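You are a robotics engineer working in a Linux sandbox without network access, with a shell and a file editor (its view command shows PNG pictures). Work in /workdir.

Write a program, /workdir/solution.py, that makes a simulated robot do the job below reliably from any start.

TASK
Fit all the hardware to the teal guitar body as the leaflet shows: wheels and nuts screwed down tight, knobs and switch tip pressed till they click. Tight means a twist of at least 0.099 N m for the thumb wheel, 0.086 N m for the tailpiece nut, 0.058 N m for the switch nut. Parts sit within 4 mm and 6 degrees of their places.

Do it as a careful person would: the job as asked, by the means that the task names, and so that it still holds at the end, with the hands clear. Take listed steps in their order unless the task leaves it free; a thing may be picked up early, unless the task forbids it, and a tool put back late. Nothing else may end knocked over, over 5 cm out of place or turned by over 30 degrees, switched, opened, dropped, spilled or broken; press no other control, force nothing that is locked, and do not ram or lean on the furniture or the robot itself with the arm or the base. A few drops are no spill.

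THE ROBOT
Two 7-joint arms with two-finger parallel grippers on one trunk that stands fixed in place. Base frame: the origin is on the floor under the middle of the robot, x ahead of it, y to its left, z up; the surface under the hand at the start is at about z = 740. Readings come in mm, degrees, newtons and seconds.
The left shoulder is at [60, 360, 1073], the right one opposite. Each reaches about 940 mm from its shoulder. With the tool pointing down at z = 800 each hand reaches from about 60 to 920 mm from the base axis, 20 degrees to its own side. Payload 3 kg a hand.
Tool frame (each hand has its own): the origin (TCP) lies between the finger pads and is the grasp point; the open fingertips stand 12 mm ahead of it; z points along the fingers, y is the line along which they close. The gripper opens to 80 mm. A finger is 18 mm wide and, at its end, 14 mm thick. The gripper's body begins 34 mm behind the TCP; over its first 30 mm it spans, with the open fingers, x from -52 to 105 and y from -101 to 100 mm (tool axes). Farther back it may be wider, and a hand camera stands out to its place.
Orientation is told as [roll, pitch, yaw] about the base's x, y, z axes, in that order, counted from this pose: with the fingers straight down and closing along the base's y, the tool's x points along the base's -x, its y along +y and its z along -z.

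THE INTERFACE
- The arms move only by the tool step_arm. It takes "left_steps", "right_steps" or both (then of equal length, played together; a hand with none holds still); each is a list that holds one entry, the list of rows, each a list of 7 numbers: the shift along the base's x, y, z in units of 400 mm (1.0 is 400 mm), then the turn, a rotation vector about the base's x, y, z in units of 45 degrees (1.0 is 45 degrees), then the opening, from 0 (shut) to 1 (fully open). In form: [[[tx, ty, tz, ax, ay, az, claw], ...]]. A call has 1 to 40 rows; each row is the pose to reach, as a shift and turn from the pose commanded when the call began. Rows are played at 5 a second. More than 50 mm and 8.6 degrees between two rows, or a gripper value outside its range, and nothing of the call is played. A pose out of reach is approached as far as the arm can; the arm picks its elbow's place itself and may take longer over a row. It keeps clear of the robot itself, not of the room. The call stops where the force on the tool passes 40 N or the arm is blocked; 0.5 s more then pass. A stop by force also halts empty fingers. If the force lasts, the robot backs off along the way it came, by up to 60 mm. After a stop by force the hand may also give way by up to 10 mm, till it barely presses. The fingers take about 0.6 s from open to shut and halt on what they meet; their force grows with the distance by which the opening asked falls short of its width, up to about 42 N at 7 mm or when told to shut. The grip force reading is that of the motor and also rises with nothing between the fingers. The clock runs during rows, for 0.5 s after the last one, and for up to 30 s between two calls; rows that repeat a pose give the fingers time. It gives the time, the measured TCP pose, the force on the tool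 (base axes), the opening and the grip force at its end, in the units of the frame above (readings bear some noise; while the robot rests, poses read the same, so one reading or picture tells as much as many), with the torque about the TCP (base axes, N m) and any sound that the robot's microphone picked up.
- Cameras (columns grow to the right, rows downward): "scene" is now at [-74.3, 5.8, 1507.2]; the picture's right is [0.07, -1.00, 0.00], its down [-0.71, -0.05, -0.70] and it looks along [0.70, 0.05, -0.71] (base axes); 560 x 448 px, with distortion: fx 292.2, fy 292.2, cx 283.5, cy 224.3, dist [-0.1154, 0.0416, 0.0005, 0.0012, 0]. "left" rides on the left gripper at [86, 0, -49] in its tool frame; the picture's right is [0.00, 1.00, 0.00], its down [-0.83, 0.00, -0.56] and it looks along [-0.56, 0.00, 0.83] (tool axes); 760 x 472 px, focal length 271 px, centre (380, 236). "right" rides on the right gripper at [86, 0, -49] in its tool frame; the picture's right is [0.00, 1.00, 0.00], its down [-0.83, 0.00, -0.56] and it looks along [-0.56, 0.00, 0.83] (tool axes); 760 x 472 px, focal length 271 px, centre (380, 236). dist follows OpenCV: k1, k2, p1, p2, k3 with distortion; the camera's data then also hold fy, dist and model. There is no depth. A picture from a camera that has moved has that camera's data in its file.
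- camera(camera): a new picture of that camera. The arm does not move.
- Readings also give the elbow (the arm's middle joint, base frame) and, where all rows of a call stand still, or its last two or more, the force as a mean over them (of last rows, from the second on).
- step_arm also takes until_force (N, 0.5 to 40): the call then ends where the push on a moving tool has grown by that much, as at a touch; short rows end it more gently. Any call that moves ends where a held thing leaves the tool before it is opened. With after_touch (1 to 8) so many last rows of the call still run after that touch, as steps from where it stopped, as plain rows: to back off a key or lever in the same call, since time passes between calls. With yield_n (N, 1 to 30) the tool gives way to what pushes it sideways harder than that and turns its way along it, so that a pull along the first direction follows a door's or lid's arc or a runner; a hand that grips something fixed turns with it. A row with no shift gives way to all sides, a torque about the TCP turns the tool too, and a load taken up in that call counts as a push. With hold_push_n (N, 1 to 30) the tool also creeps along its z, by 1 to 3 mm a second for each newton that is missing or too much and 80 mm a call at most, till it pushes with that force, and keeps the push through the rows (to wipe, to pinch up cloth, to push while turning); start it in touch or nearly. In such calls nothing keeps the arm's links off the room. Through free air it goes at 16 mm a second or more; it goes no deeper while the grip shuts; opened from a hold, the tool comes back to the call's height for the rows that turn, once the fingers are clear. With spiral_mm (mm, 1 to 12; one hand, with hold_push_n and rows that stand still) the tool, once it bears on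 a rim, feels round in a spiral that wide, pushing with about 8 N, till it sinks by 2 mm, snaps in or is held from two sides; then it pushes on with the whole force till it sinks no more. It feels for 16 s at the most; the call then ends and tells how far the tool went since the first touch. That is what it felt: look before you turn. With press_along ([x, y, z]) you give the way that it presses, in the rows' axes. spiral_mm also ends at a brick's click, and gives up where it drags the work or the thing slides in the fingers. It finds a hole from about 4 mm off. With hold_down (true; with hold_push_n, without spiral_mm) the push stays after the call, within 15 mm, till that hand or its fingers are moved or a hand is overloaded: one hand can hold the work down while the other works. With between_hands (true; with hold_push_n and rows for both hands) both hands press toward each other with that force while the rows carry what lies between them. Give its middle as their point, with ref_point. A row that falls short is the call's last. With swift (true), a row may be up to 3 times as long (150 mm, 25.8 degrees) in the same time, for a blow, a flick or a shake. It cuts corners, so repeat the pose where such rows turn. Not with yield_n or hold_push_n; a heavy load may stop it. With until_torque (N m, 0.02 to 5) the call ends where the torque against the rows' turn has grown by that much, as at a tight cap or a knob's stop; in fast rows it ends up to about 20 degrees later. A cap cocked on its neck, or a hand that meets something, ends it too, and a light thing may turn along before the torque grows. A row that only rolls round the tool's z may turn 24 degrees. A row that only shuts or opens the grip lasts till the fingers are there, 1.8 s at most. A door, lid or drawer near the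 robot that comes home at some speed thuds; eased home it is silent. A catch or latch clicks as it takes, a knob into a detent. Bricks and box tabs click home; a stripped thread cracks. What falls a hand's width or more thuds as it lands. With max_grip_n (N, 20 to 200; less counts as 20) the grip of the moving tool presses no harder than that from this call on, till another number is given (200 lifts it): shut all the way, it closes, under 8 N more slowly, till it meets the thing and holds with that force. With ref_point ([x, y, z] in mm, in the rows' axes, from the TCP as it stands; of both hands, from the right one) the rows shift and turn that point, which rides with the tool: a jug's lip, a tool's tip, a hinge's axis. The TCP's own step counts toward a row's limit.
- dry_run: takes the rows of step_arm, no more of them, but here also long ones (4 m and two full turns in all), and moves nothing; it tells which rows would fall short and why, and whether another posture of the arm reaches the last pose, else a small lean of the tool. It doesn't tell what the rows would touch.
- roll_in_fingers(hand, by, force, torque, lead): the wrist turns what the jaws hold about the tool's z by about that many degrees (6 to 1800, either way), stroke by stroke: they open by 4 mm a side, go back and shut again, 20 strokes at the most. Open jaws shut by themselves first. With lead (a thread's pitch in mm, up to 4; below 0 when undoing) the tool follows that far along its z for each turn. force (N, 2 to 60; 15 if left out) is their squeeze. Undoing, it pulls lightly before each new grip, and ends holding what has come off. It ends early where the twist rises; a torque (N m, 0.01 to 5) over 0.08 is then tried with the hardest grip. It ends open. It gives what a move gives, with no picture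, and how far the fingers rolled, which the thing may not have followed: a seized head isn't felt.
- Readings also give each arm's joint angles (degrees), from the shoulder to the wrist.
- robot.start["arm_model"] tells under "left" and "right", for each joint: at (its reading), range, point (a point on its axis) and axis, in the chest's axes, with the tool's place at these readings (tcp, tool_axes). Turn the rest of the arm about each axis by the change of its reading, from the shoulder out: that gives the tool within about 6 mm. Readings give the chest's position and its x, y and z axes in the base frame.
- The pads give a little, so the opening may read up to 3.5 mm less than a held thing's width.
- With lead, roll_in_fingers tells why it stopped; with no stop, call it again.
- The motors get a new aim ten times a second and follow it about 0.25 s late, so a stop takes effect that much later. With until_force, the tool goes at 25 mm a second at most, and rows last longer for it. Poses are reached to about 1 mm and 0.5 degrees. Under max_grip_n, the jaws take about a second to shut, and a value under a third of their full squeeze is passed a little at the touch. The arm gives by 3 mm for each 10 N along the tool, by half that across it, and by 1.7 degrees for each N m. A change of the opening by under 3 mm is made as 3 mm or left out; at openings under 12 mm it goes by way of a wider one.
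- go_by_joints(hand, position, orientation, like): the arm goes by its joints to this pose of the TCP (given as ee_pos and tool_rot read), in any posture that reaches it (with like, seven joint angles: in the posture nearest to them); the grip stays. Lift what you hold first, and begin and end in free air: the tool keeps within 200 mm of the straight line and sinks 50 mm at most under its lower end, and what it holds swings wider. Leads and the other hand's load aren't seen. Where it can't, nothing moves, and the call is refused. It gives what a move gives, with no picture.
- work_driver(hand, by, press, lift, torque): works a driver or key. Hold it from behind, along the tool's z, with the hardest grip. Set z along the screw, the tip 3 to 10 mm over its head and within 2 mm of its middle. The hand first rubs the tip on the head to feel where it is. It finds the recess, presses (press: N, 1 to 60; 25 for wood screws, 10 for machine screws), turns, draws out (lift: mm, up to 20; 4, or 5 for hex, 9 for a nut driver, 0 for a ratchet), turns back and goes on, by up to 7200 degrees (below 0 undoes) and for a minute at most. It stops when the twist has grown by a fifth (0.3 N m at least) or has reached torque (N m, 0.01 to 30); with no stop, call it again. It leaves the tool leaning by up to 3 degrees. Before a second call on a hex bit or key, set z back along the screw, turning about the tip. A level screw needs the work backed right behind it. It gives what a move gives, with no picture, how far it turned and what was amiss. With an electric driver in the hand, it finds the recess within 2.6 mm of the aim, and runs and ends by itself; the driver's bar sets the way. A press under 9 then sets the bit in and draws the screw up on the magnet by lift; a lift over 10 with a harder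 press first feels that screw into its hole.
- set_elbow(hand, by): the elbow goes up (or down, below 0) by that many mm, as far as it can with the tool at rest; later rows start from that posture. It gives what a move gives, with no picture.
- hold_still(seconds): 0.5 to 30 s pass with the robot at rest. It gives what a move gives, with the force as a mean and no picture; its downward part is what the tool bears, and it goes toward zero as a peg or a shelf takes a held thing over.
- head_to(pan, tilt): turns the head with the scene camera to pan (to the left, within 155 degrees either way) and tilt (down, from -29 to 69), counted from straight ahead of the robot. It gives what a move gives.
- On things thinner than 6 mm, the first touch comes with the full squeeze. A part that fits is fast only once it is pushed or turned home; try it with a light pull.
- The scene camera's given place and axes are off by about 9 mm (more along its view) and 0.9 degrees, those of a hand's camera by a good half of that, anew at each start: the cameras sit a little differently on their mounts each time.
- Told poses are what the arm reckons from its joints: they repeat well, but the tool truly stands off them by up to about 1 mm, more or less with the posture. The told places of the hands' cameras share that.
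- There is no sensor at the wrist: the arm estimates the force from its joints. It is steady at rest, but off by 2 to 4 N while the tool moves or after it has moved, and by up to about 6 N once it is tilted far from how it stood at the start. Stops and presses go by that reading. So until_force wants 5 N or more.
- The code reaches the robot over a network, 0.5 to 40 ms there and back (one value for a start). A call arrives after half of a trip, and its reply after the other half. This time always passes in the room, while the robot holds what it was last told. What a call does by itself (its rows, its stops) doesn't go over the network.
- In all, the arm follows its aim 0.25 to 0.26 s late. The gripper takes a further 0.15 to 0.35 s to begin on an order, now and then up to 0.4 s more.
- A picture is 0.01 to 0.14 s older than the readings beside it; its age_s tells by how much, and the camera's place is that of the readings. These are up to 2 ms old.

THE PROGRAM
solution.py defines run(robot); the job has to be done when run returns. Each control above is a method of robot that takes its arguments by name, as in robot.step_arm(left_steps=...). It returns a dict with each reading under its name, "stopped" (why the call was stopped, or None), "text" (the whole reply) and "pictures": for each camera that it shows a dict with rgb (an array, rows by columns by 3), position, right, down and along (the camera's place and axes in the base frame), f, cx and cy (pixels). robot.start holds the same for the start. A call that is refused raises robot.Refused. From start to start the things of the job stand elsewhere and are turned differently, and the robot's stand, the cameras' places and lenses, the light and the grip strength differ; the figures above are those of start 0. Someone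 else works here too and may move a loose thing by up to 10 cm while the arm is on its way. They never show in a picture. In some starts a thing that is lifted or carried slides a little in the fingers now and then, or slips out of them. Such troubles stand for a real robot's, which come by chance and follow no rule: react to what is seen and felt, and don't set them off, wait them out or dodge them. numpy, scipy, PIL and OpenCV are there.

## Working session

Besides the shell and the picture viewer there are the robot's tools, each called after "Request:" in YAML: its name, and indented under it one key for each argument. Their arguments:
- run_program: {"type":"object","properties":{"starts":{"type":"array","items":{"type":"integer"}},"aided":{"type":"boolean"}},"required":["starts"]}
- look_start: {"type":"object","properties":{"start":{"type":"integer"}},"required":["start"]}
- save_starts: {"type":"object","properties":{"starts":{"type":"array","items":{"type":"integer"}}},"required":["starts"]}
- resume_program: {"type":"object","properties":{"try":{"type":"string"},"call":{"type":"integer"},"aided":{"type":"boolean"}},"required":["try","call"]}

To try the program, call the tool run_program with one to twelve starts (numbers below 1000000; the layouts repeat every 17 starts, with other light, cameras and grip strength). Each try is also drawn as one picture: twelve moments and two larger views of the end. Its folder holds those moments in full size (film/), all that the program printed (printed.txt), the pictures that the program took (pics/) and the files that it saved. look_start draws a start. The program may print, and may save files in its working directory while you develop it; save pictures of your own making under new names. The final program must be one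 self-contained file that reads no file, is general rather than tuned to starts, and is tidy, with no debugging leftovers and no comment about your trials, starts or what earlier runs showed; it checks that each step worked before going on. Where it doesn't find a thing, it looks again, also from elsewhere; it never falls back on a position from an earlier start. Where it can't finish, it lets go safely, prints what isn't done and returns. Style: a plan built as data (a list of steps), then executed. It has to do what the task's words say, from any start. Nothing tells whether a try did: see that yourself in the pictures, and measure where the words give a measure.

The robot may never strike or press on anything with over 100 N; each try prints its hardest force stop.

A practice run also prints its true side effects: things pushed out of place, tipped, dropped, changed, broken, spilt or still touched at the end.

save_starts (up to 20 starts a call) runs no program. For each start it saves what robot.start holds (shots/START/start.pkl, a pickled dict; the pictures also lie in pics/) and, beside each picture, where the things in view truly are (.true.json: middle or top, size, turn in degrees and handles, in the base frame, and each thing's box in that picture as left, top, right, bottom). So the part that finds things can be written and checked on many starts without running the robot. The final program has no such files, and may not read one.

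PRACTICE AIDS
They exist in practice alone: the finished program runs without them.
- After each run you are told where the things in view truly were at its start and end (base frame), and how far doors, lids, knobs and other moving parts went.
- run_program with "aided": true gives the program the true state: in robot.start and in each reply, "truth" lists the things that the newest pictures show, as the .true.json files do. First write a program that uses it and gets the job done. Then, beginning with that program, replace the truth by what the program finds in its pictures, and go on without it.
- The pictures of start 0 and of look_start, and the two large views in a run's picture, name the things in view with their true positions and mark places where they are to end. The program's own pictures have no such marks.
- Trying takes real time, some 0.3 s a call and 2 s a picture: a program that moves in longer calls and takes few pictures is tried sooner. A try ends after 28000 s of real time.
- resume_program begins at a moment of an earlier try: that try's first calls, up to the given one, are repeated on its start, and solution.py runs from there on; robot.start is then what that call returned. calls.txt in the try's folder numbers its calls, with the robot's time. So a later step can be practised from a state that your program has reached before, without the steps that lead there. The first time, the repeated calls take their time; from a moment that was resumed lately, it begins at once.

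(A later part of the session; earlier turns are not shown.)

Request:
run_program:
  starts: [17,18,19,20,21,22,23,24,25,26,27,28]
  aided: true

```text
start 17: the program ran to its end; ended at 1751 s after 1100 calls; force stops 0; side effects: none; picture: runs/026_start17/film.png
truly, at the start (base frame, mm): guitar body middle [621.0, 81.0, 775.0], turned 90.0 degrees; gold pickup middle [765.0, 524.0, 755.0], turned -18.0 degrees; pickup ring middle [745.0, 356.0, 744.0], turned 104.0 degrees; black pickup middle [929.0, 378.0, 755.0], turned 4.0 degrees; pickup ring middle [559.0, 343.0, 744.0], turned 142.0 degrees; guitar bridge middle [845.0, 345.0, 747.0], turned -7.0 degrees; tailpiece middle [636.0, 486.0, 746.0], turned 162.0 degrees; switch ring middle [638.0, -309.0, 759.0], turned -78.0 degrees; thumb wheel middle [545.0, -201.0, 744.0], turned 77.0 degrees; tailpiece nut middle [688.0, -189.0, 745.0], turned -15.0 degrees; thumb wheel middle [819.0, -276.0, 744.0], turned 132.0 degrees; tailpiece nut middle [704.0, -251.0, 745.0], turned 51.0 degrees; cream knob middle [615.0, -177.0, 748.0], turned 106.0 degrees; cream knob middle [490.0, -151.0, 748.0], turned -121.0 degrees; black knob middle [491.0, -362.0, 748.0], turned 21.0 degrees; black knob middle [781.0, -217.0, 748.0], turned 64.0 degrees
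truly, at the end (base frame, mm): guitar body middle [620.0, 79.0, 775.0], turned 90.0 degrees; gold pickup middle [619.0, 156.0, 781.0], turned -90.0 degrees; pickup ring middle [619.0, 157.0, 786.0], turned 90.0 degrees; black pickup middle [619.0, 74.0, 781.0], turned 90.0 degrees; pickup ring middle [619.0, 73.0, 786.0], turned 90.0 degrees; guitar bridge middle [619.0, 19.0, 800.0], turned -91.0 degrees; tailpiece middle [618.0, -32.0, 791.0], turned 90.0 degrees; switch ring middle [534.0, 201.0, 783.0], turned -109.0 degrees; thumb wheel middle [656.0, 19.0, 789.0], turned -179.0 degrees; tailpiece nut middle [660.0, -33.0, 802.0], turned 62.0 degrees; thumb wheel middle [582.0, 20.0, 789.0], turned 177.0 degrees; tailpiece nut middle [578.0, -32.0, 802.0], turned 90.0 degrees; cream knob middle [715.0, 41.0, 793.0], turned -109.0 degrees; cream knob middle [707.0, -37.0, 793.0], turned -31.0 degrees; black knob middle [718.0, -77.0, 793.0], turned 116.0 degrees; black knob middle [744.0, -3.0, 793.0], turned -178.0 degrees
[810] black pickup: the black pickup has left the fingers; looking again
[1405] cream knob: the cream knob has left the fingers; looking again
[1751] All the hardware is fitted.

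start 18: the program ran to its end; ended at 2230 s after 1531 calls; force stops 1, the hardest at 40 N; side effects: none; picture: runs/026_start18/film.png
truly, at the start (base frame, mm): guitar body middle [653.0, 75.0, 775.0], turned -87.0 degrees; gold pickup middle [535.0, 333.0, 755.0], turned -172.0 degrees; pickup ring middle [634.0, 384.0, 744.0], turned 140.0 degrees; black pickup middle [684.0, 542.0, 755.0], turned -55.0 degrees; pickup ring middle [727.0, 438.0, 744.0], turned -4.0 degrees; guitar bridge middle [834.0, 491.0, 747.0], turned -142.0 degrees; tailpiece middle [926.0, 437.0, 746.0], turned -7.0 degrees; switch ring middle [595.0, -329.0, 759.0], turned -119.0 degrees; thumb wheel middle [655.0, -215.0, 744.0], turned -124.0 degrees; tailpiece nut middle [694.0, -296.0, 745.0], turned 150.0 degrees; thumb wheel middle [685.0, -168.0, 744.0], turned -98.0 degrees; tailpiece nut middle [508.0, -284.0, 745.0], turned 171.0 degrees; cream knob middle [751.0, -278.0, 748.0], turned -29.0 degrees; cream knob middle [901.0, -244.0, 748.0], turned -82.0 degrees; black knob middle [799.0, -271.0, 748.0], turned 4.0 degrees; black knob middle [567.0, -192.0, 748.0], turned 171.0 degrees
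truly, at the end (base frame, mm): guitar body middle [652.0, 74.0, 775.0], turned -87.0 degrees; gold pickup middle [657.0, -3.0, 781.0], turned -87.0 degrees; pickup ring middle [657.0, -3.0, 786.0], turned 93.0 degrees; black pickup middle [652.0, 78.0, 781.0], turned -87.0 degrees; pickup ring middle [672.0, 132.0, 801.0], turned -70.0 degrees; guitar bridge middle [650.0, 135.0, 800.0], turned -87.0 degrees; tailpiece middle [646.0, 185.0, 791.0], turned -86.0 degrees; switch ring middle [745.0, -41.0, 783.0], turned -11.0 degrees; thumb wheel middle [686.0, 136.0, 789.0], turned 74.0 degrees; tailpiece nut middle [687.0, 188.0, 802.0], turned -5.0 degrees; thumb wheel middle [612.0, 132.0, 789.0], turned -154.0 degrees; tailpiece nut middle [605.0, 184.0, 802.0], turned 110.0 degrees; cream knob middle [558.0, 185.0, 793.0], turned -71.0 degrees; cream knob middle [555.0, 107.0, 793.0], turned -109.0 degrees; black knob middle [523.0, 149.0, 793.0], turned -4.0 degrees; black knob middle [544.0, 224.0, 793.0], turned 114.0 degrees
[962] pickup ring: the pickup ring has left the fingers; looking again
[1114] pickup ring: the pickup ring does not go in; looking again
[1284] pickup ring: the pickup ring does not go in; looking again
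[1458] pickup ring: the pickup ring does not go in; looking again
[1458] FAILED the pickup ring could not be fitted
[1635] switch nut: the switch nut has left the fingers; looking again
[1957] switch tip: the switch tip did not click; looking again
[2230] Not done: pickup ring

start 19: the program ran to its end; ended at 1801 s after 1187 calls; force stops 0; side effects: none; picture: runs/026_start19/film.png
truly, at the start (base frame, mm): guitar body middle [459.0, -15.0, 775.0], turned -90.0 degrees; gold pickup middle [410.0, 268.0, 755.0], turned 178.0 degrees; pickup ring middle [497.0, 422.0, 744.0], turned -26.0 degrees; black pickup middle [352.0, 410.0, 755.0], turned 42.0 degrees; pickup ring middle [635.0, 397.0, 744.0], turned -161.0 degrees; guitar bridge middle [739.0, 208.0, 747.0], turned -18.0 degrees; tailpiece middle [589.0, 280.0, 746.0], turned 129.0 degrees; switch ring middle [383.0, -282.0, 759.0], turned -66.0 degrees; thumb wheel middle [279.0, -95.0, 744.0], turned -26.0 degrees; tailpiece nut middle [519.0, -340.0, 745.0], turned -180.0 degrees; thumb wheel middle [577.0, -327.0, 744.0], turned 6.0 degrees; tailpiece nut middle [389.0, -339.0, 745.0], turned -11.0 degrees; cream knob middle [447.0, -462.0, 748.0], turned 131.0 degrees; cream knob middle [450.0, -273.0, 748.0], turned -87.0 degrees; black knob middle [470.0, -337.0, 748.0], turned 56.0 degrees; black knob middle [456.0, -391.0, 748.0], turned -22.0 degrees
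truly, at the end (base frame, mm): guitar body middle [458.0, -8.0, 775.0], turned -89.0 degrees; gold pickup middle [460.0, -85.0, 781.0], turned -89.0 degrees; pickup ring middle [474.0, 119.0, 807.0], turned 85.0 degrees; black pickup middle [458.0, -3.0, 781.0], turned 91.0 degrees; pickup ring middle [458.0, -4.0, 786.0], turned -89.0 degrees; guitar bridge middle [458.0, 51.0, 800.0], turned -89.0 degrees; tailpiece middle [457.0, 104.0, 791.0], turned 91.0 degrees; switch ring middle [547.0, -127.0, 783.0], turned 25.0 degrees; tailpiece nut middle [497.0, 104.0, 802.0], turned 38.0 degrees; tailpiece nut middle [415.0, 103.0, 802.0], turned -112.0 degrees; cream knob middle [362.0, 28.0, 793.0], turned 132.0 degrees; cream knob middle [368.0, 106.0, 793.0], turned -132.0 degrees; black knob middle [355.0, 146.0, 793.0], turned 27.0 degrees; black knob middle [332.0, 71.0, 793.0], turned -21.0 degrees; switch nut middle [547.0, -127.0, 788.0], turned 28.0 degrees; switch tip middle [547.0, -127.0, 809.0], turned -96.0 degrees
[486] bridge: the bridge has left the fingers; looking again
[1002] pickup ring: the pickup ring has left the fingers; looking again
[1080] pickup ring: the fingers did not get hold of the pickup ring; looking again
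[1206] pickup ring: no pickup ring is in sight; looking again
[1326] pickup ring: no pickup ring is in sight; looking again
[1326] FAILED the pickup ring could not be fitted
[1801] Not done: pickup ring

start 20: the program ran to its end; ended at 1791 s after 1118 calls; force stops 0; side effects: none; picture: runs/026_start20/film.png
truly, at the start (base frame, mm): guitar body middle [497.0, -20.0, 775.0], turned -91.0 degrees; gold pickup middle [421.0, 233.0, 755.0], turned -155.0 degrees; pickup ring middle [523.0, 454.0, 744.0], turned -2.0 degrees; black pickup middle [343.0, 373.0, 755.0], turned 61.0 degrees; pickup ring middle [470.0, 352.0, 744.0], turned -74.0 degrees; guitar bridge middle [687.0, 244.0, 747.0], turned -68.0 degrees; tailpiece middle [671.0, 340.0, 746.0], turned 52.0 degrees; switch ring middle [430.0, -417.0, 759.0], turned -80.0 degrees; thumb wheel middle [726.0, -463.0, 744.0], turned 95.0 degrees; tailpiece nut middle [559.0, -433.0, 745.0], turned -154.0 degrees; thumb wheel middle [352.0, -335.0, 744.0], turned -75.0 degrees; tailpiece nut middle [604.0, -379.0, 745.0], turned -18.0 degrees; cream knob middle [416.0, -267.0, 748.0], turned -99.0 degrees; cream knob middle [363.0, -401.0, 748.0], turned -24.0 degrees; black knob middle [526.0, -297.0, 748.0], turned 83.0 degrees; black knob middle [712.0, -347.0, 748.0], turned -19.0 degrees
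truly, at the end (base frame, mm): guitar body middle [492.0, -13.0, 775.0], turned -89.0 degrees; gold pickup middle [495.0, -91.0, 781.0], turned -88.0 degrees; pickup ring middle [489.0, 81.0, 810.0], turned -57.0 degrees; black pickup middle [493.0, -9.0, 781.0], turned 92.0 degrees; pickup ring middle [493.0, -9.0, 786.0], turned -89.0 degrees; guitar bridge middle [493.0, 46.0, 800.0], turned -88.0 degrees; tailpiece middle [490.0, 98.0, 791.0], turned 91.0 degrees; switch ring middle [430.0, -417.0, 759.0], turned -80.0 degrees; thumb wheel middle [529.0, 47.0, 789.0], turned -40.0 degrees; tailpiece nut middle [449.0, 97.0, 802.0], turned -179.0 degrees; thumb wheel middle [455.0, 45.0, 789.0], turned -118.0 degrees; tailpiece nut middle [531.0, 99.0, 802.0], turned -170.0 degrees; cream knob middle [416.0, -267.0, 748.0], turned -99.0 degrees; cream knob middle [363.0, -401.0, 748.0], turned -24.0 degrees; black knob middle [526.0, -297.0, 748.0], turned 83.0 degrees; black knob middle [712.0, -347.0, 748.0], turned -19.0 degrees
[851] gold pickup: the gold pickup has left the fingers; looking again
[1084] pickup ring: the pickup ring has left the fingers; looking again
[1155] pickup ring: the fingers did not get hold of the pickup ring; looking again
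[1304] pickup ring: the fingers did not get hold of the pickup ring; looking again
[1389] pickup ring: the fingers did not get hold of the pickup ring; looking again
[1450] pickup ring: the fingers did not get hold of the pickup ring; looking again
[1786] pickup ring: the fingers did not get hold of the pickup ring; looking again
[1786] Stopping: the pickup ring could not be fitted.
[1790] Not done: pickup ring, switch ring, switch nut, switch tip, cream knob, cream knob, black knob, black knob

start 21: the program ran to its end; ended at 1656 s after 1125 calls; force stops 0; side effects: none; picture: runs/026_start21/film.png
truly, at the start (base frame, mm): guitar body middle [495.0, 6.0, 775.0], turned -84.0 degrees; gold pickup middle [557.0, 365.0, 755.0], turned 154.0 degrees; pickup ring middle [385.0, 276.0, 744.0], turned 93.0 degrees; black pickup middle [405.0, 350.0, 755.0], turned -92.0 degrees; pickup ring middle [434.0, 481.0, 744.0], turned -106.0 degrees; guitar bridge middle [773.0, 388.0, 747.0], turned 43.0 degrees; tailpiece middle [782.0, 163.0, 746.0], turned 107.0 degrees; switch ring middle [405.0, -399.0, 759.0], turned -79.0 degrees; thumb wheel middle [494.0, -247.0, 744.0], turned -55.0 degrees; tailpiece nut middle [382.0, -281.0, 745.0], turned -139.0 degrees; thumb wheel middle [539.0, -422.0, 744.0], turned 138.0 degrees; tailpiece nut middle [447.0, -285.0, 745.0], turned 139.0 degrees; cream knob middle [476.0, -377.0, 748.0], turned -112.0 degrees; cream knob middle [618.0, -384.0, 748.0], turned 16.0 degrees; black knob middle [555.0, -327.0, 748.0], turned 90.0 degrees; black knob middle [615.0, -254.0, 748.0], turned 81.0 degrees
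truly, at the end (base frame, mm): guitar body middle [495.0, 5.0, 775.0], turned -83.0 degrees; gold pickup middle [504.0, -72.0, 781.0], turned 96.0 degrees; pickup ring middle [473.0, 26.0, 796.0], turned 106.0 degrees; black pickup middle [495.0, 10.0, 781.0], turned -84.0 degrees; pickup ring middle [495.0, 10.0, 786.0], turned -84.0 degrees; guitar bridge middle [489.0, 65.0, 800.0], turned 97.0 degrees; tailpiece middle [484.0, 116.0, 791.0], turned 97.0 degrees; switch ring middle [405.0, -399.0, 759.0], turned -79.0 degrees; thumb wheel middle [526.0, 69.0, 789.0], turned 146.0 degrees; tailpiece nut middle [442.0, 112.0, 802.0], turned 152.0 degrees; thumb wheel middle [452.0, 61.0, 789.0], turned 99.0 degrees; tailpiece nut middle [524.0, 121.0, 802.0], turned 79.0 degrees; cream knob middle [476.0, -377.0, 748.0], turned -112.0 degrees; cream knob middle [618.0, -384.0, 748.0], turned 16.0 degrees; black knob middle [555.0, -327.0, 748.0], turned 90.0 degrees; black knob middle [615.0, -254.0, 748.0], turned 81.0 degrees
[970] pickup ring: the pickup ring has left the fingers; looking again
[1107] pickup ring: no pickup ring is in sight; looking again
[1220] pickup ring: no pickup ring is in sight; looking again
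[1393] pickup ring: no pickup ring is in sight; looking again
[1521] pickup ring: no pickup ring is in sight; looking again
[1648] pickup ring: no pickup ring is in sight; looking again
[1648] Stopping: the pickup ring could not be fitted.
[1656] Not done: pickup ring, switch ring, switch nut, switch tip, cream knob, cream knob, black knob, black knob

start 22: the program ran to its end; ended at 2462 s after 1460 calls; force stops 1, the hardest at 40 N; side effects: none; picture: runs/026_start22/film.png
truly, at the start (base frame, mm): guitar body middle [462.0, -63.0, 775.0], turned -88.0 degrees; gold pickup middle [326.0, 305.0, 755.0], turned -27.0 degrees; pickup ring middle [580.0, 403.0, 744.0], turned -11.0 degrees; black pickup middle [415.0, 202.0, 755.0], turned -1.0 degrees; pickup ring middle [464.0, 321.0, 744.0], turned 92.0 degrees; guitar bridge middle [679.0, 197.0, 747.0], turned 144.0 degrees; tailpiece middle [602.0, 222.0, 746.0], turned 1.0 degrees; switch ring middle [359.0, -366.0, 759.0], turned -112.0 degrees; thumb wheel middle [279.0, -168.0, 744.0], turned -179.0 degrees; tailpiece nut middle [498.0, -309.0, 745.0], turned -37.0 degrees; thumb wheel middle [505.0, -401.0, 744.0], turned -144.0 degrees; tailpiece nut middle [456.0, -372.0, 745.0], turned 156.0 degrees; cream knob middle [295.0, -384.0, 748.0], turned -135.0 degrees; cream knob middle [711.0, -509.0, 748.0], turned 102.0 degrees; black knob middle [624.0, -503.0, 748.0], turned 160.0 degrees; black knob middle [397.0, -300.0, 748.0], turned -57.0 degrees
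truly, at the end (base frame, mm): guitar body middle [461.0, -63.0, 775.0], turned -88.0 degrees; gold pickup middle [464.0, -140.0, 781.0], turned -88.0 degrees; pickup ring middle [465.0, -140.0, 786.0], turned -88.0 degrees; black pickup middle [444.0, 35.0, 816.0], turned 92.0 degrees; pickup ring middle [462.0, -58.0, 786.0], turned 92.0 degrees; guitar bridge middle [460.0, -4.0, 800.0], turned 92.0 degrees; tailpiece middle [459.0, 48.0, 791.0], turned 92.0 degrees; switch ring middle [552.0, -180.0, 783.0], turned -5.0 degrees; thumb wheel middle [423.0, -4.0, 789.0], turned 93.0 degrees; tailpiece nut middle [500.0, 50.0, 802.0], turned -92.0 degrees; tailpiece nut middle [418.0, 47.0, 802.0], turned 109.0 degrees; cream knob middle [371.0, 50.0, 793.0], turned -179.0 degrees; cream knob middle [365.0, -28.0, 793.0], turned 103.0 degrees; black knob middle [335.0, 15.0, 793.0], turned 164.0 degrees; black knob middle [357.0, 90.0, 793.0], turned -101.0 degrees; switch nut middle [552.0, -180.0, 788.0], turned 62.0 degrees
[138] tailpiece: the tailpiece has left the fingers; looking again
[851] black pickup: the black pickup has left the fingers; looking again
[1357] black pickup: the black pickup could not be picked up; looking again
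[1649] black pickup: the fingers did not get hold of the black pickup; looking again
[1839] black pickup: the fingers did not get hold of the black pickup; looking again
[1839] FAILED the black pickup could not be fitted
[1879] pickup ring: the left hand was stopped on its way; looking again
[2462] Not done: black pickup

start 23: the program ran to its end; ended at 1629 s after 1078 calls; force stops 0; side effects: none; picture: runs/026_start23/film.png
truly, at the start (base frame, mm): guitar body middle [478.0, -63.0, 775.0], turned -91.0 degrees; gold pickup middle [395.0, 269.0, 755.0], turned 12.0 degrees; pickup ring middle [455.0, 359.0, 744.0], turned 90.0 degrees; black pickup middle [322.0, 393.0, 755.0], turned -76.0 degrees; pickup ring middle [638.0, 287.0, 744.0], turned 142.0 degrees; guitar bridge middle [521.0, 233.0, 747.0], turned 127.0 degrees; tailpiece middle [753.0, 270.0, 746.0], turned -108.0 degrees; switch ring middle [376.0, -453.0, 759.0], turned -73.0 degrees; thumb wheel middle [477.0, -303.0, 744.0], turned 18.0 degrees; tailpiece nut middle [338.0, -311.0, 745.0], turned 111.0 degrees; thumb wheel middle [328.0, -513.0, 744.0], turned 4.0 degrees; tailpiece nut middle [268.0, -101.0, 745.0], turned 128.0 degrees; cream knob middle [286.0, -204.0, 748.0], turned 92.0 degrees; cream knob middle [451.0, -417.0, 748.0], turned -104.0 degrees; black knob middle [345.0, -368.0, 748.0], turned -64.0 degrees; black knob middle [673.0, -420.0, 748.0], turned -40.0 degrees
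truly, at the end (base frame, mm): guitar body middle [478.0, -63.0, 775.0], turned -91.0 degrees; gold pickup middle [477.0, -140.0, 781.0], turned 89.0 degrees; pickup ring middle [479.0, -57.0, 786.0], turned 89.0 degrees; black pickup middle [479.0, -58.0, 781.0], turned -91.0 degrees; pickup ring middle [477.0, -140.0, 786.0], turned 89.0 degrees; guitar bridge middle [481.0, -3.0, 800.0], turned 89.0 degrees; tailpiece middle [482.0, 49.0, 791.0], turned -91.0 degrees; switch ring middle [562.0, -184.0, 783.0], turned 45.0 degrees; thumb wheel middle [443.0, -2.0, 789.0], turned -40.0 degrees; tailpiece nut middle [522.0, 48.0, 802.0], turned -37.0 degrees; thumb wheel middle [517.0, -4.0, 789.0], turned -116.0 degrees; tailpiece nut middle [440.0, 50.0, 802.0], turned 34.0 degrees; cream knob middle [393.0, 55.0, 793.0], turned 15.0 degrees; cream knob middle [384.0, -23.0, 793.0], turned -105.0 degrees; black knob middle [356.0, 21.0, 793.0], turned -82.0 degrees; black knob middle [382.0, 95.0, 793.0], turned -97.0 degrees
[478] bridge: the bridge has left the fingers; looking again
[1222] switch tip: the switch tip does not go in; looking again
[1465] black knob: the black knob has left the fingers; looking again
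[1628] All the hardware is fitted.

start 24: the program ran to its end; ended at 1715 s after 1115 calls; force stops 1, the hardest at 40 N; side effects: none; picture: runs/026_start24/film.png
truly, at the start (base frame, mm): guitar body middle [565.0, -18.0, 775.0], turned -90.0 degrees; gold pickup middle [427.0, 273.0, 755.0], turned 110.0 degrees; pickup ring middle [707.0, 370.0, 744.0], turned 87.0 degrees; black pickup middle [573.0, 395.0, 755.0], turned 4.0 degrees; pickup ring middle [435.0, 429.0, 744.0], turned 99.0 degrees; guitar bridge middle [592.0, 238.0, 747.0], turned 48.0 degrees; tailpiece middle [769.0, 274.0, 746.0], turned 158.0 degrees; switch ring middle [569.0, -323.0, 759.0], turned -99.0 degrees; thumb wheel middle [456.0, -364.0, 744.0], turned 19.0 degrees; tailpiece nut middle [628.0, -292.0, 745.0], turned -121.0 degrees; thumb wheel middle [387.0, -422.0, 744.0], turned -19.0 degrees; tailpiece nut middle [466.0, -246.0, 745.0], turned 122.0 degrees; cream knob middle [505.0, -410.0, 748.0], turned -173.0 degrees; cream knob middle [480.0, -471.0, 748.0], turned -114.0 degrees; black knob middle [412.0, -268.0, 748.0], turned -20.0 degrees; black knob middle [642.0, -450.0, 748.0], turned 74.0 degrees
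truly, at the end (base frame, mm): guitar body middle [563.0, -18.0, 775.0], turned -90.0 degrees; gold pickup middle [563.0, -95.0, 781.0], turned 90.0 degrees; pickup ring middle [563.0, -13.0, 786.0], turned 90.0 degrees; black pickup middle [563.0, -13.0, 781.0], turned 90.0 degrees; pickup ring middle [564.0, -96.0, 786.0], turned 91.0 degrees; guitar bridge middle [564.0, 41.0, 800.0], turned 91.0 degrees; tailpiece middle [564.0, 94.0, 791.0], turned 90.0 degrees; switch ring middle [650.0, -138.0, 783.0], turned 5.0 degrees; thumb wheel middle [600.0, 41.0, 789.0], turned -133.0 degrees; tailpiece nut middle [604.0, 93.0, 802.0], turned 151.0 degrees; thumb wheel middle [526.0, 41.0, 789.0], turned -50.0 degrees; tailpiece nut middle [522.0, 93.0, 802.0], turned 51.0 degrees; cream knob middle [467.0, 19.0, 793.0], turned 172.0 degrees; cream knob middle [475.0, 97.0, 793.0], turned -144.0 degrees; black knob middle [463.0, 137.0, 793.0], turned -65.0 degrees; black knob middle [438.0, 63.0, 793.0], turned 75.0 degrees
[901] pickup ring: the pickup ring has left the fingers; looking again
[1204] switch tip: the switch tip has left the fingers; looking again
[1388] switch tip: the switch tip does not go in; looking again
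[1715] All the hardware is fitted.

start 25: the program ran to its end; ended at 2893 s after 1749 calls; force stops 0; side effects: none; picture: runs/026_start25/film.png
truly, at the start (base frame, mm): guitar body middle [439.0, -26.0, 775.0], turned -92.0 degrees; gold pickup middle [748.0, 284.0, 755.0], turned 106.0 degrees; pickup ring middle [710.0, 172.0, 744.0], turned -54.0 degrees; black pickup middle [319.0, 340.0, 755.0], turned -170.0 degrees; pickup ring middle [388.0, 230.0, 744.0], turned -81.0 degrees; guitar bridge middle [502.0, 226.0, 747.0], turned -86.0 degrees; tailpiece middle [593.0, 247.0, 746.0], turned -179.0 degrees; switch ring middle [382.0, -470.0, 759.0], turned -88.0 degrees; thumb wheel middle [344.0, -278.0, 744.0], turned -70.0 degrees; tailpiece nut middle [639.0, -408.0, 745.0], turned -68.0 degrees; thumb wheel middle [584.0, -473.0, 744.0], turned -122.0 degrees; tailpiece nut middle [368.0, -371.0, 745.0], turned -164.0 degrees; cream knob middle [447.0, -460.0, 748.0], turned -141.0 degrees; cream knob middle [649.0, -477.0, 748.0], turned 84.0 degrees; black knob middle [560.0, -290.0, 748.0], turned -83.0 degrees; black knob middle [507.0, -480.0, 748.0], turned -174.0 degrees
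truly, at the end (base frame, mm): 
[644] tailpiece nut: the tailpiece nut has left the fingers; looking again
[896] gold pickup: the gold pickup has left the fingers; looking again
[1383] gold pickup: the gold pickup could not be picked up; looking again
[1826] gold pickup: the gold pickup could not be picked up; looking again
[2274] gold pickup: the gold pickup could not be picked up; looking again
[2274] FAILED the gold pickup could not be fitted
[2588] switch tip: the switch tip does not go in; looking again
[2667] switch tip: the switch tip did not click; looking again
[2718] switch tip: the switch tip is not on its shaft; looking again
[2780] switch tip: the switch tip did not click; looking again
[2830] switch tip: the switch tip is not on its shaft; looking again
[2888] switch tip: the switch tip did not click; looking again
[2888] Stopping: the switch tip could not be fitted.
[2893] Not done: gold pickup, switch tip, cream knob, cream knob, black knob, black knob

start 26: the program ran to its end; ended at 1409 s after 860 calls; force stops 0; side effects: none; picture: runs/026_start26/film.png
truly, at the start (base frame, mm): guitar body middle [551.0, 7.0, 775.0], turned -85.0 degrees; gold pickup middle [464.0, 392.0, 755.0], turned 29.0 degrees; pickup ring middle [617.0, 263.0, 744.0], turned -91.0 degrees; black pickup middle [420.0, 250.0, 755.0], turned 89.0 degrees; pickup ring middle [599.0, 440.0, 744.0], turned 42.0 degrees; guitar bridge middle [769.0, 415.0, 747.0], turned -38.0 degrees; tailpiece middle [700.0, 396.0, 746.0], turned -4.0 degrees; switch ring middle [625.0, -338.0, 759.0], turned -108.0 degrees; thumb wheel middle [540.0, -352.0, 744.0], turned 126.0 degrees; tailpiece nut middle [698.0, -441.0, 745.0], turned 137.0 degrees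; thumb wheel middle [476.0, -305.0, 744.0], turned -42.0 degrees; tailpiece nut middle [465.0, -415.0, 745.0], turned -147.0 degrees; cream knob middle [458.0, -357.0, 748.0], turned 69.0 degrees; cream knob middle [481.0, -234.0, 748.0], turned 175.0 degrees; black knob middle [646.0, -405.0, 748.0], turned 170.0 degrees; black knob middle [559.0, -288.0, 748.0], turned 101.0 degrees
truly, at the end (base frame, mm): guitar body middle [548.0, 6.0, 775.0], turned -84.0 degrees; gold pickup middle [556.0, -70.0, 781.0], turned 95.0 degrees; pickup ring middle [548.0, 12.0, 786.0], turned -85.0 degrees; black pickup middle [548.0, 12.0, 781.0], turned 96.0 degrees; pickup ring middle [557.0, -70.0, 786.0], turned 95.0 degrees; guitar bridge middle [543.0, 65.0, 800.0], turned -85.0 degrees; tailpiece middle [539.0, 118.0, 791.0], turned -85.0 degrees; switch ring middle [647.0, -105.0, 783.0], turned 2.0 degrees; tailpiece nut middle [579.0, 122.0, 802.0], turned 86.0 degrees; tailpiece nut middle [498.0, 114.0, 802.0], turned 177.0 degrees; cream knob middle [450.0, 35.0, 793.0], turned 59.0 degrees; cream knob middle [451.0, 113.0, 793.0], turned 120.0 degrees; black knob middle [417.0, 76.0, 793.0], turned 159.0 degrees; black knob middle [435.0, 152.0, 793.0], turned 60.0 degrees; switch nut middle [647.0, -105.0, 788.0], turned 48.0 degrees; switch tip middle [647.0, -105.0, 809.0], turned -90.0 degrees
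[1409] All the hardware is fitted.

start 27: the program ran to its end; ended at 3107 s after 2014 calls; force stops 0; side effects: none; picture: runs/026_start27/film.png
truly, at the start (base frame, mm): guitar body middle [559.0, -17.0, 775.0], turned -90.0 degrees; gold pickup middle [442.0, 300.0, 755.0], turned 116.0 degrees; pickup ring middle [681.0, 258.0, 744.0], turned -102.0 degrees; black pickup middle [569.0, 252.0, 755.0], turned 81.0 degrees; pickup ring middle [619.0, 444.0, 744.0], turned -10.0 degrees; guitar bridge middle [799.0, 171.0, 747.0], turned 119.0 degrees; tailpiece middle [778.0, 273.0, 746.0], turned 175.0 degrees; switch ring middle [541.0, -279.0, 759.0], turned -65.0 degrees; thumb wheel middle [430.0, -407.0, 744.0], turned 168.0 degrees; tailpiece nut middle [648.0, -286.0, 745.0], turned 156.0 degrees; thumb wheel middle [380.0, -32.0, 744.0], turned 85.0 degrees; tailpiece nut middle [814.0, -365.0, 745.0], turned -23.0 degrees; cream knob middle [534.0, -440.0, 748.0], turned -17.0 degrees; cream knob middle [620.0, -390.0, 748.0], turned -164.0 degrees; black knob middle [672.0, -451.0, 748.0], turned -101.0 degrees; black knob middle [413.0, -265.0, 748.0], turned 59.0 degrees
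truly, at the end (base frame, mm): guitar body middle [558.0, -17.0, 775.0], turned -90.0 degrees; gold pickup middle [559.0, -94.0, 781.0], turned 90.0 degrees; pickup ring middle [559.0, -94.0, 786.0], turned -90.0 degrees; black pickup middle [559.0, -12.0, 781.0], turned 90.0 degrees; pickup ring middle [559.0, -12.0, 786.0], turned -90.0 degrees; guitar bridge middle [559.0, 42.0, 800.0], turned -90.0 degrees; tailpiece middle [559.0, 95.0, 791.0], turned -90.0 degrees; switch ring middle [646.0, -137.0, 783.0], turned 25.0 degrees; thumb wheel middle [522.0, 43.0, 789.0], turned 124.0 degrees; tailpiece nut middle [600.0, 95.0, 802.0], turned 108.0 degrees; thumb wheel middle [596.0, 43.0, 789.0], turned -109.0 degrees; tailpiece nut middle [518.0, 95.0, 802.0], turned -145.0 degrees; cream knob middle [463.0, 21.0, 793.0], turned -20.0 degrees; cream knob middle [413.0, -361.0, 748.0], turned -135.0 degrees; black knob middle [672.0, -451.0, 748.0], turned -101.0 degrees; black knob middle [413.0, -265.0, 748.0], turned 59.0 degrees
[1360] cream knob: the cream knob has left the fingers; looking again
[1824] cream knob: the cream knob could not be picked up; looking again
[2297] cream knob: the cream knob could not be picked up; looking again
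[2741] cream knob: the cream knob could not be picked up; looking again
[2859] cream knob: the cream knob has left the fingers; looking again
[3101] cream knob: the cream knob has left the fingers; looking again
[3101] Stopping: the cream knob could not be fitted.
[3106] Not done: cream knob, black knob, black knob

start 28: the program ran to its end; ended at 3212 s after 2038 calls; force stops 1, the hardest at 40 N; side effects: none; picture: runs/026_start28/film.png
truly, at the start (base frame, mm): guitar body middle [665.0, 82.0, 775.0], turned -90.0 degrees; gold pickup middle [604.0, 338.0, 755.0], turned -75.0 degrees; pickup ring middle [734.0, 351.0, 744.0], turned 80.0 degrees; black pickup middle [609.0, 508.0, 755.0], turned 159.0 degrees; pickup ring middle [523.0, 456.0, 744.0], turned 164.0 degrees; guitar bridge middle [679.0, 420.0, 747.0], turned 87.0 degrees; tailpiece middle [818.0, 442.0, 746.0], turned -124.0 degrees; switch ring middle [611.0, -304.0, 759.0], turned -104.0 degrees; thumb wheel middle [637.0, -364.0, 744.0], turned 18.0 degrees; tailpiece nut middle [594.0, -238.0, 745.0], turned -152.0 degrees; thumb wheel middle [675.0, -232.0, 744.0], turned 18.0 degrees; tailpiece nut middle [647.0, -148.0, 745.0], turned -125.0 degrees; cream knob middle [728.0, -154.0, 748.0], turned 60.0 degrees; cream knob middle [541.0, -259.0, 748.0], turned 38.0 degrees; black knob middle [569.0, -150.0, 748.0], turned -179.0 degrees; black knob middle [491.0, -301.0, 748.0], turned 111.0 degrees
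truly, at the end (base frame, mm): guitar body middle [664.0, 83.0, 775.0], turned -90.0 degrees; gold pickup middle [666.0, 5.0, 781.0], turned -90.0 degrees; pickup ring middle [697.0, 219.0, 800.0], turned 78.0 degrees; black pickup middle [664.0, 169.0, 801.0], turned 83.0 degrees; pickup ring middle [664.0, 88.0, 786.0], turned 90.0 degrees; guitar bridge middle [665.0, 141.0, 800.0], turned 90.0 degrees; tailpiece middle [665.0, 195.0, 791.0], turned -90.0 degrees; switch ring middle [611.0, -304.0, 759.0], turned -104.0 degrees; thumb wheel middle [701.0, 143.0, 789.0], turned -102.0 degrees; tailpiece nut middle [623.0, 194.0, 802.0], turned 106.0 degrees; thumb wheel middle [627.0, 142.0, 789.0], turned -40.0 degrees; tailpiece nut middle [705.0, 195.0, 802.0], turned 69.0 degrees; cream knob middle [728.0, -154.0, 748.0], turned 60.0 degrees; cream knob middle [541.0, -259.0, 748.0], turned 38.0 degrees; black knob middle [569.0, -150.0, 748.0], turned -179.0 degrees; black knob middle [491.0, -301.0, 748.0], turned 111.0 degrees
[853] black pickup: the black pickup has left the fingers; looking again
[1402] black pickup: the black pickup could not be picked up; looking again
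[1858] black pickup: the black pickup could not be picked up; looking again
[2087] black pickup: the fingers did not get hold of the black pickup; looking again
[2087] FAILED the black pickup could not be fitted
[2119] pickup ring: the left hand was stopped on its way; looking again
[2174] pickup ring: the pickup ring has left the fingers; looking again
[2407] pickup ring: no pickup ring is in sight; looking again
[2570] pickup ring: no pickup ring is in sight; looking again
[2788] pickup ring: no pickup ring is in sight; looking again
[2952] pickup ring: no pickup ring is in sight; looking again
[3074] pickup ring: no pickup ring is in sight; looking again
[3200] pickup ring: no pickup ring is in sight; looking again
[3200] Stopping: the pickup ring could not be fitted.
[3212] Not done: black pickup, pickup ring, switch ring, switch nut, switch tip, cream knob, cream knob, black knob, black knob
```

```bash
cd /workdir; cat lg.sh; for k in 20 21 27; do echo "== $k"; grep -n -B7 -A1 "has left the fingers" runs/026_start$k/log.txt | cut -c1-200 | grep -v stock; done
```

```text
#!/bin/bash
# lg.sh run t0 t1 [width]
awk -v a=$2 -v b=$3 '{t=substr($1,2)+0} t>=a&&t<=b' runs/$1/log.txt | grep -v "\] stock" | sed 's/ r[0-9]*\]/]/; s/; the commanded pose.*//; s/  */ /g' | cut -c1-${4:-170}
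== 20
174-[833 #471 r2028] in place black pickup 0.89 [  0.   -0.9 -15.7]
175-[833 #471 r2028] DONE black pickup
176-[833 #471 r2028] way gold pickup [420.3 232.4 755. ] 0 left Grip(turn=270, pitch=0, skew=0, along=0, room=7, righting=0) None
177-[839 #476 r2044] look 39 left [420.  232.6 812.9 -65.2   0. ] [-41  15  52 156 -41  18 -16]
178-[839 #476 r2044] inspect gold pickup [420.4 232.2 754.8] [ 0.  -0.2 -0.2] 0.90 [('gold pickup', 0.9), ('black pickup', 0.0)]
179-[843 #478 r2055] took gold pickup [-0.1  0.1 -0.   0.   0. ] 37.70
180-[849 #481 r2077] DROPPED gold pickup [494.8 -97.5 855.4  -0.8   0. ]
181:[851 #482 r2082] PRINT gold pickup: the gold pickup has left the fingers; looking again
182-[855 #487 r2092] look 40 left [513.8  54.8 898.5  -0.1   9.7] [-12  25  46 121 -16  51  44]
--
243-[1067 #625 r2739] in place pickup ring 0.90 [-0.1 -0.6  0.4]
244-[1067 #625 r2739] DONE pickup ring
245-[1067 #625 r2739] way pickup ring [522.3 453.6 743.8] 0 left Grip(turn=270, pitch=0, skew=0, along=0, room=7, righting=0) None
246-[1074 #630 r2757] look 64 left [521.9 453.8 795.7  87.6   0.2] [-31  21  16 141 -18  19  89]
247-[1074 #630 r2757] inspect pickup ring [522.4 452.9 744. ] [ 0.  -0.7  0.2] 0.93 [('pickup ring', 0.93), ('black pickup', 0.0), ('gold pickup', 0.28)]
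248-[1079 #632 r2770] took pickup ring [ 0.6 -0.   0.5  0.2  0.1] 48.60
249-[1084 #635 r2790]    > step_arm stopped in row 13 (left hand): the held thing left the tool; the commanded pose is now the measured one
250:[1084 #635 r2790] PRINT pickup ring: the pickup ring has left the fingers; looking again
251-[1087 #640 r2799] look 65 left [513.7  54.3 899.6  -0.4  10. ] [-15  26  49 121 -18  52  45]
== 21
210-[954 #552 r2383] in place pickup ring 0.93 [ 0.3 -0.3  0.7]
211-[954 #552 r2383] DONE pickup ring
212-[954 #552 r2383] way pickup ring [386.  276.2 744. ] 0 left Grip(turn=270, pitch=0, skew=0, along=0, room=7, righting=0) None
213-[960 #557 r2401] look 51 left [385.6 276.6 795.9   2.8  -0.1] [ 66  12 -40 163  45  11 -15]
214-[960 #557 r2401] inspect pickup ring [385.5 276.5 744.3] [-0.5  0.4  0.2] 0.97 [('pickup ring', 0.97), ('black pickup', 0.0), ('gold pickup', 0.25)]
215-[965 #559 r2413] took pickup ring [ 0.3 -0.2 -0.7  0.1  0.4] 48.70
216-[970 #562 r2435]    > step_arm stopped in row 10 (left hand): the held thing left the tool; the commanded pose is now the measured one
217:[970 #562 r2435] PRINT pickup ring: the pickup ring has left the fingers; looking again
218-[973 #567 r2445] look 52 left [503.6  80.1 899.4   0.   10.1] [ 79  22 -49 124  28  53  12]
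== 27
332-[1345 #792 r4377] in place cream knob 0.81 [-0.1 -0.5  3.1]
333-[1345 #792 r4377] DONE cream knob
334-[1345 #792 r4377] way cream knob [ 620.3 -390.1  748.1] 0 right Grip(turn=0, pitch=0, skew=0, along=0, room=7, righting=0) None
335-[1352 #797 r4393] look 68 right [ 621.  -390.2  798.4   -0.     0.1] [-42  37  38 121 -41  35  24]
336-[1352 #797 r4393] inspect cream knob [ 620.1 -390.1  748.1] [-0.2 -0.   0. ] 0.78 [('cream knob', 0.78), ('thumb wheel', 0.12), ('tailpiece nut', 0.0), ('switch nut', 0.18), ('black knob', 0.0)]
337-[1357 #799 r4403] took cream knob [-0.5 -0.2 -0.4 -0.   0.1] 23.20
338-[1360 #802 r4413]    > step_arm stopped in row 3 (right hand): the held thing left the tool; the commanded pose is now the measured one
339:[1360 #802 r4413] PRINT cream knob: the cream knob has left the fingers; looking again
340-[1369 #808 r4433] look 69 left [575.4  58.7 899.    0.1   9.9] [  8  27  22 109  -7  55  34]
--
742-[2837 #1821 r7049] look 255 right [ 434.6 -331.   836.2   -0.1    0.2] [  4   2   1 160   1  17   4]
743-[2837 #1821 r7050] which way cream knob 0 [-1, 1.14]
744-[2837 #1821 r7051] way cream knob [ 434.1 -331.5  748.1] 180 right Grip(turn=180, pitch=50, skew=0.0, along=5, room=7, righting=90) [ 430.2 -335.2  755.8 -120.    50. ]
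745-[2844 #1826 r7062] look 256 right [ 488.3 -332.   797.5    0.    49.7] [  2  36   0 111   2  82   2]
746-[2844 #1826 r7062] inspect cream knob [ 433.1 -331.1  748.1] [-1.   0.4  0.1] 0.74 [('cream knob', 0.74)]
747-[2849 #1828 r7071] took cream knob [-0.2 -0.1 -0.3 -0.   0.2] 23.20
748-[2859 #1832 r7092]    > step_arm stopped in row 14 (right hand): the held thing left the tool; the commanded pose is now the measured one
749:[2859 #1832 r7092] PRINT cream knob: the cream knob has left the fingers; looking again
750-[2870 #1839 r7110] look 257 left [573.9  58.4 899.    0.1  10. ] [ 69  33 -44 108  32  61   9]
--
818-[3081 #2000 r7468] look 291 right [ 435.4 -330.3  836.4    0.    -0.1] [-38   3  41 160  -7  17  10]
819-[3081 #2000 r7468] which way cream knob 0 [-1, 1.22]
820-[3081 #2000 r7469] way cream knob [ 434.4 -330.3  748.1] 180 right Grip(turn=180, pitch=50, skew=0.0, along=5, room=7, righting=90) [ 430.2 -335.2  755.8 -120.    50. ]
821-[3088 #2005 r7479] look 292 right [ 489.9 -330.4  796.7    0.1   49.9] [-28  43  33 110 -16  85  17]
822-[3088 #2005 r7479] inspect cream knob [ 433.5 -329.9  748.2] [-0.9  0.4  0.1] 0.71 [('cream knob', 0.71)]
823-[3093 #2007 r7485] took cream knob [ 0.6  0.2  0.3  0.1 -0.1] 23.20
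824-[3101 #2011 r7501]    > step_arm stopped in row 10 (right hand): the held thing left the tool; the commanded pose is now the measured one
825:[3101 #2011 r7501] PRINT cream knob: the cream knob has left the fingers; looking again
826-[3101 #2011 r7501] PRINT Stopping: the cream knob could not be fitted.
```

```bash
cd /workdir; ./lg.sh 026_start27 1360 1560 150 | grep -v "\] look"; echo ...; ./lg.sh 026_start27 2741 3101 170 | grep -v "\] look"; grep "\] stock" runs/026_start27/log.txt | sed -n '3,6p' | cut -c1-400
```

```text
[1360 #802] > step_arm stopped in row 3 (right hand): the held thing left the tool
[1360 #802] PRINT cream knob: the cream knob has left the fingers; looking again
[1369 #808] body anew [559.4 -12.6 783. ] -89.93 0.88
[1379 #814] body anew [559.2 -11.8 783. ] -89.81 0.85
[1393 #819] track [559.1 -12.1 782.8] -89.93 0.81
[1393 #819] in place cream knob 0.07 [0.2 0.2 3.2]
[1397 #823] track [559.3 -11.8 782.4] -89.78 0.86
[1397 #823] in place cream knob 0.12 [-0.1 0.1 3. ]
[1400 #827] track [559.5 -12. 782.6] -89.81 0.81
[1400 #827] in place cream knob 0.07 [0. 0.1 4.2]
[1410 #836] unwind right [-128.9, -57.8, 112.9, 95.9, 44.6, 89.2, -29.0]
[1425 #848] which way cream knob 90 [0.01, 0.21]
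[1442 #852] body anew [559.5 -12.6 783.1] -89.94 0.88
[1452 #858] body anew [559.3 -12. 782.6] -89.82 0.88
[1470 #868] which way cream knob 90 [0.04, 0.3]
[1487 #872] body anew [559.2 -12.6 783.1] -89.95 0.87
[1497 #878] body anew [559.4 -12.1 782.7] -89.82 0.88
[1510 #886] which way cream knob 90 [0.18, 0.05]
[1510 #886] way cream knob [ 512.3 -105.5 794.3] 90 right Grip(turn=0, pitch=0, skew=20, along=0, room=7, righting=0) [488.7 229.1 755. 60. 0. ]
[1517 #891] inspect cream knob [ 511.8 -105.6 794.2] [-0.5 -0.1 -0. ] 0.24 [('cream knob', 0.24)]
[1526 #897] body anew [559.1 -12.9 782.9] -89.93 0.87
[1537 #903] body anew [559.1 -12.3 782.7] -89.80 0.88
[1551 #911] which way cream knob 90 [0.14, 0.03]
[1551 #911] way cream knob [512.1 -26.1 794.2] 90 right Grip(turn=0, pitch=10, skew=20, along=0, room=7, righting=0) [488.7 229.1 755. 60. 10. ]
[1558 #916] inspect cream knob [518.4 -25.4 794.2] [6.3 0.6 0. ] 0.34 [('cream knob', 0.34)]
...
[2741 #1755] PRINT cream knob: the cream knob could not be picked up; looking again
[2751 #1761] body anew [559.3 -12.8 782.9] -89.93 0.88
[2760 #1767] body anew [559.5 -12.1 782.9] -89.80 0.86
[2773 #1772] track [559. -12.2 782.8] -89.89 0.81
[2773 #1772] in place cream knob 0.07 [-0. 0.1 2.7]
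[2777 #1776] track [559.3 -12.2 782.6] -89.78 0.87
[2777 #1776] in place cream knob 0.11 [-0.3 0.2 4.5]
[2780 #1780] track [559. -11.9 782.5] -89.78 0.82
[2780 #1780] in place cream knob 0.07 [-0.1 -0.1 5. ]
[2793 #1793] which way cream knob 0 [-1, 0.99]
[2793 #1793] way cream knob [ 433.2 -330. 748.1] 180 right Grip(turn=180, pitch=50, skew=0.0, along=5, room=7, righting=90) [ 430.2 -335.2 755.7 -120. 50. ]
[2800 #1798] inspect cream knob [ 433.2 -331.1 748.1] [-0. -1. 0.] 0.72 [('cream knob', 0.72)]
[2805 #1800] took cream knob [-0.1 -0.2 0.2 0.2 -0.2] 23.20
[2808 #1801] unwind right [-129.1, -57.7, 122.3, 100.5, 34.9, 102.1, -25.3]
[2837 #1821] which way cream knob 0 [-1, 1.14]
[2837 #1821] way cream knob [ 434.1 -331.5 748.1] 180 right Grip(turn=180, pitch=50, skew=0.0, along=5, room=7, righting=90) [ 430.2 -335.2 755.8 -120. 50. ]
[2844 #1826] inspect cream knob [ 433.1 -331.1 748.1] [-1. 0.4 0.1] 0.74 [('cream knob', 0.74)]
[2849 #1828] took cream knob [-0.2 -0.1 -0.3 -0. 0.2] 23.20
[2859 #1832] > step_arm stopped in row 14 (right hand): the held thing left the tool
[2859 #1832] PRINT cream knob: the cream knob has left the fingers; looking again
[2870 #1839] body anew [559.3 -12.7 782.9] -89.92 0.88
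[2880 #1845] body anew [559.2 -12. 782.7] -89.81 0.87
[2894 #1850] track [559.1 -12.1 782.4] -89.93 0.83
[2894 #1850] in place cream knob 0.10 [ 0. -0.1 3.2]
[2898 #1854] track [559.2 -11.9 782. ] -89.72 0.86
[2898 #1854] in place cream knob 0.14 [ 0. -0.1 2.8]
[2902 #1858] track [559.4 -12.2 782.1] -89.67 0.80
[2902 #1858] in place cream knob 0.07 [0.1 0. 3.2]
[2922 #1875] which way cream knob 90 [0.15, 0]
[2922 #1875] way cream knob [512.5 -18.6 794.2] 90 right Grip(turn=0, pitch=0, skew=20, along=0, room=7, righting=0) [488.7 229.1 755. 90. 0. ]
[2934 #1880] inspect cream knob [519.6 -3.4 794.3] [ 7.2 15.3 0. ] 0.37 [('cream knob', 0.37)]
[2945 #1886] body anew [559.6 -12.8 782.6] -89.92 0.88
[2955 #1892] body anew [559.2 -12.1 782.7] -89.79 0.88
[2993 #1930] unwind left [156.5, -53.7, -125.1, 81.6, -39.3, 75.9, 35.3]
[3025 #1964] body anew [559.4 -12.6 783.1] -89.92 0.89
[3034 #1970] body anew [559.2 -12.2 782.6] -89.78 0.88
[3044 #1974] which way cream knob 0 [-1, 0.98]
[3044 #1974] way cream knob [ 401. -394.4 748. ] 180 right Grip(turn=180, pitch=50, skew=0.0, along=5, room=7, righting=90) [ 430.2 -335.2 755.8 -120. 50. ]
[3050 #1979] inspect cream knob [ 400.8 -393.5 748.1] [-0.2 0.9 0. ] 0.73 [('cream knob', 0.73)]
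[3056 #1981] took cream knob [ 0.2 -0.2 0.2 0.3 0.2] 23.20
[3068 #1986] > step_arm stopped in row 1 (right hand): the force on the tool changed by as much as was asked
[3081 #2000] which way cream knob 0 [-1, 1.22]
[3081 #2000] way cream knob [ 434.4 -330.3 748.1] 180 right Grip(turn=180, pitch=50, skew=0.0, along=5, room=7, righting=90) [ 430.2 -335.2 755.8 -120. 50. ]
[3088 #2005] inspect cream knob [ 433.5 -329.9 748.2] [-0.9 0.4 0.1] 0.71 [('cream knob', 0.71)]
[3093 #2007] took cream knob [ 0.6 0.2 0.3 0.1 -0.1] 23.20
[3101 #2011] > step_arm stopped in row 10 (right hand): the held thing left the tool
[3101 #2011] PRINT cream knob: the cream knob has left the fingers; looking again
[3101 #2011] PRINT Stopping: the cream knob could not be fitted.
[493 #267 r1051] stock [('pickup ring', 0, 621.0, 443.0, 744.0, 0.93), ('bridge', 0, 490.0, 403.0, 745.0, 0.93), ('pickup ring', 0, 682.0, 257.0, 744.0, 0.93), ('black pickup', 0, 570.0, 252.0, 755.0, 0.9), ('switch ring', 0, 542.0, -278.0, 759.0, 0.89), ('gold pickup', 0, 442.0, 300.0, 755.0, 0.87), ('switch tip', 90, 603.0, -272.0, 746.0, 0.85), ('cream knob', 0, 535.0, -439.0, 748.0, 0.84), ('t
[1239 #710 r3906] stock [('cream knob', 0, 535.0, -439.0, 748.0, 0.85), ('switch tip', 90, 628.0, -303.0, 746.0, 0.81), ('cream knob', 0, 620.0, -390.0, 748.0, 0.77), ('black knob', 0, 413.0, -265.0, 748.0, 0.64), ('black knob', 0, 673.0, -451.0, 748.0, 0.62)]
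[1379 #814 r4459] stock [('black knob', 0, 413.0, -265.0, 748.0, 0.64), ('black knob', 0, 673.0, -451.0, 748.0, 0.62), ('cream knob', 90, 538.0, 57.0, 794.0, 0.61)]
[1410 #836 r4525] stock [('black knob', 0, 673.0, -451.0, 748.0, 0.72), ('black knob', 0, 413.0, -265.0, 748.0, 0.64), ('cream knob', 90, 538.0, 57.0, 794.0, 0.61)]
```

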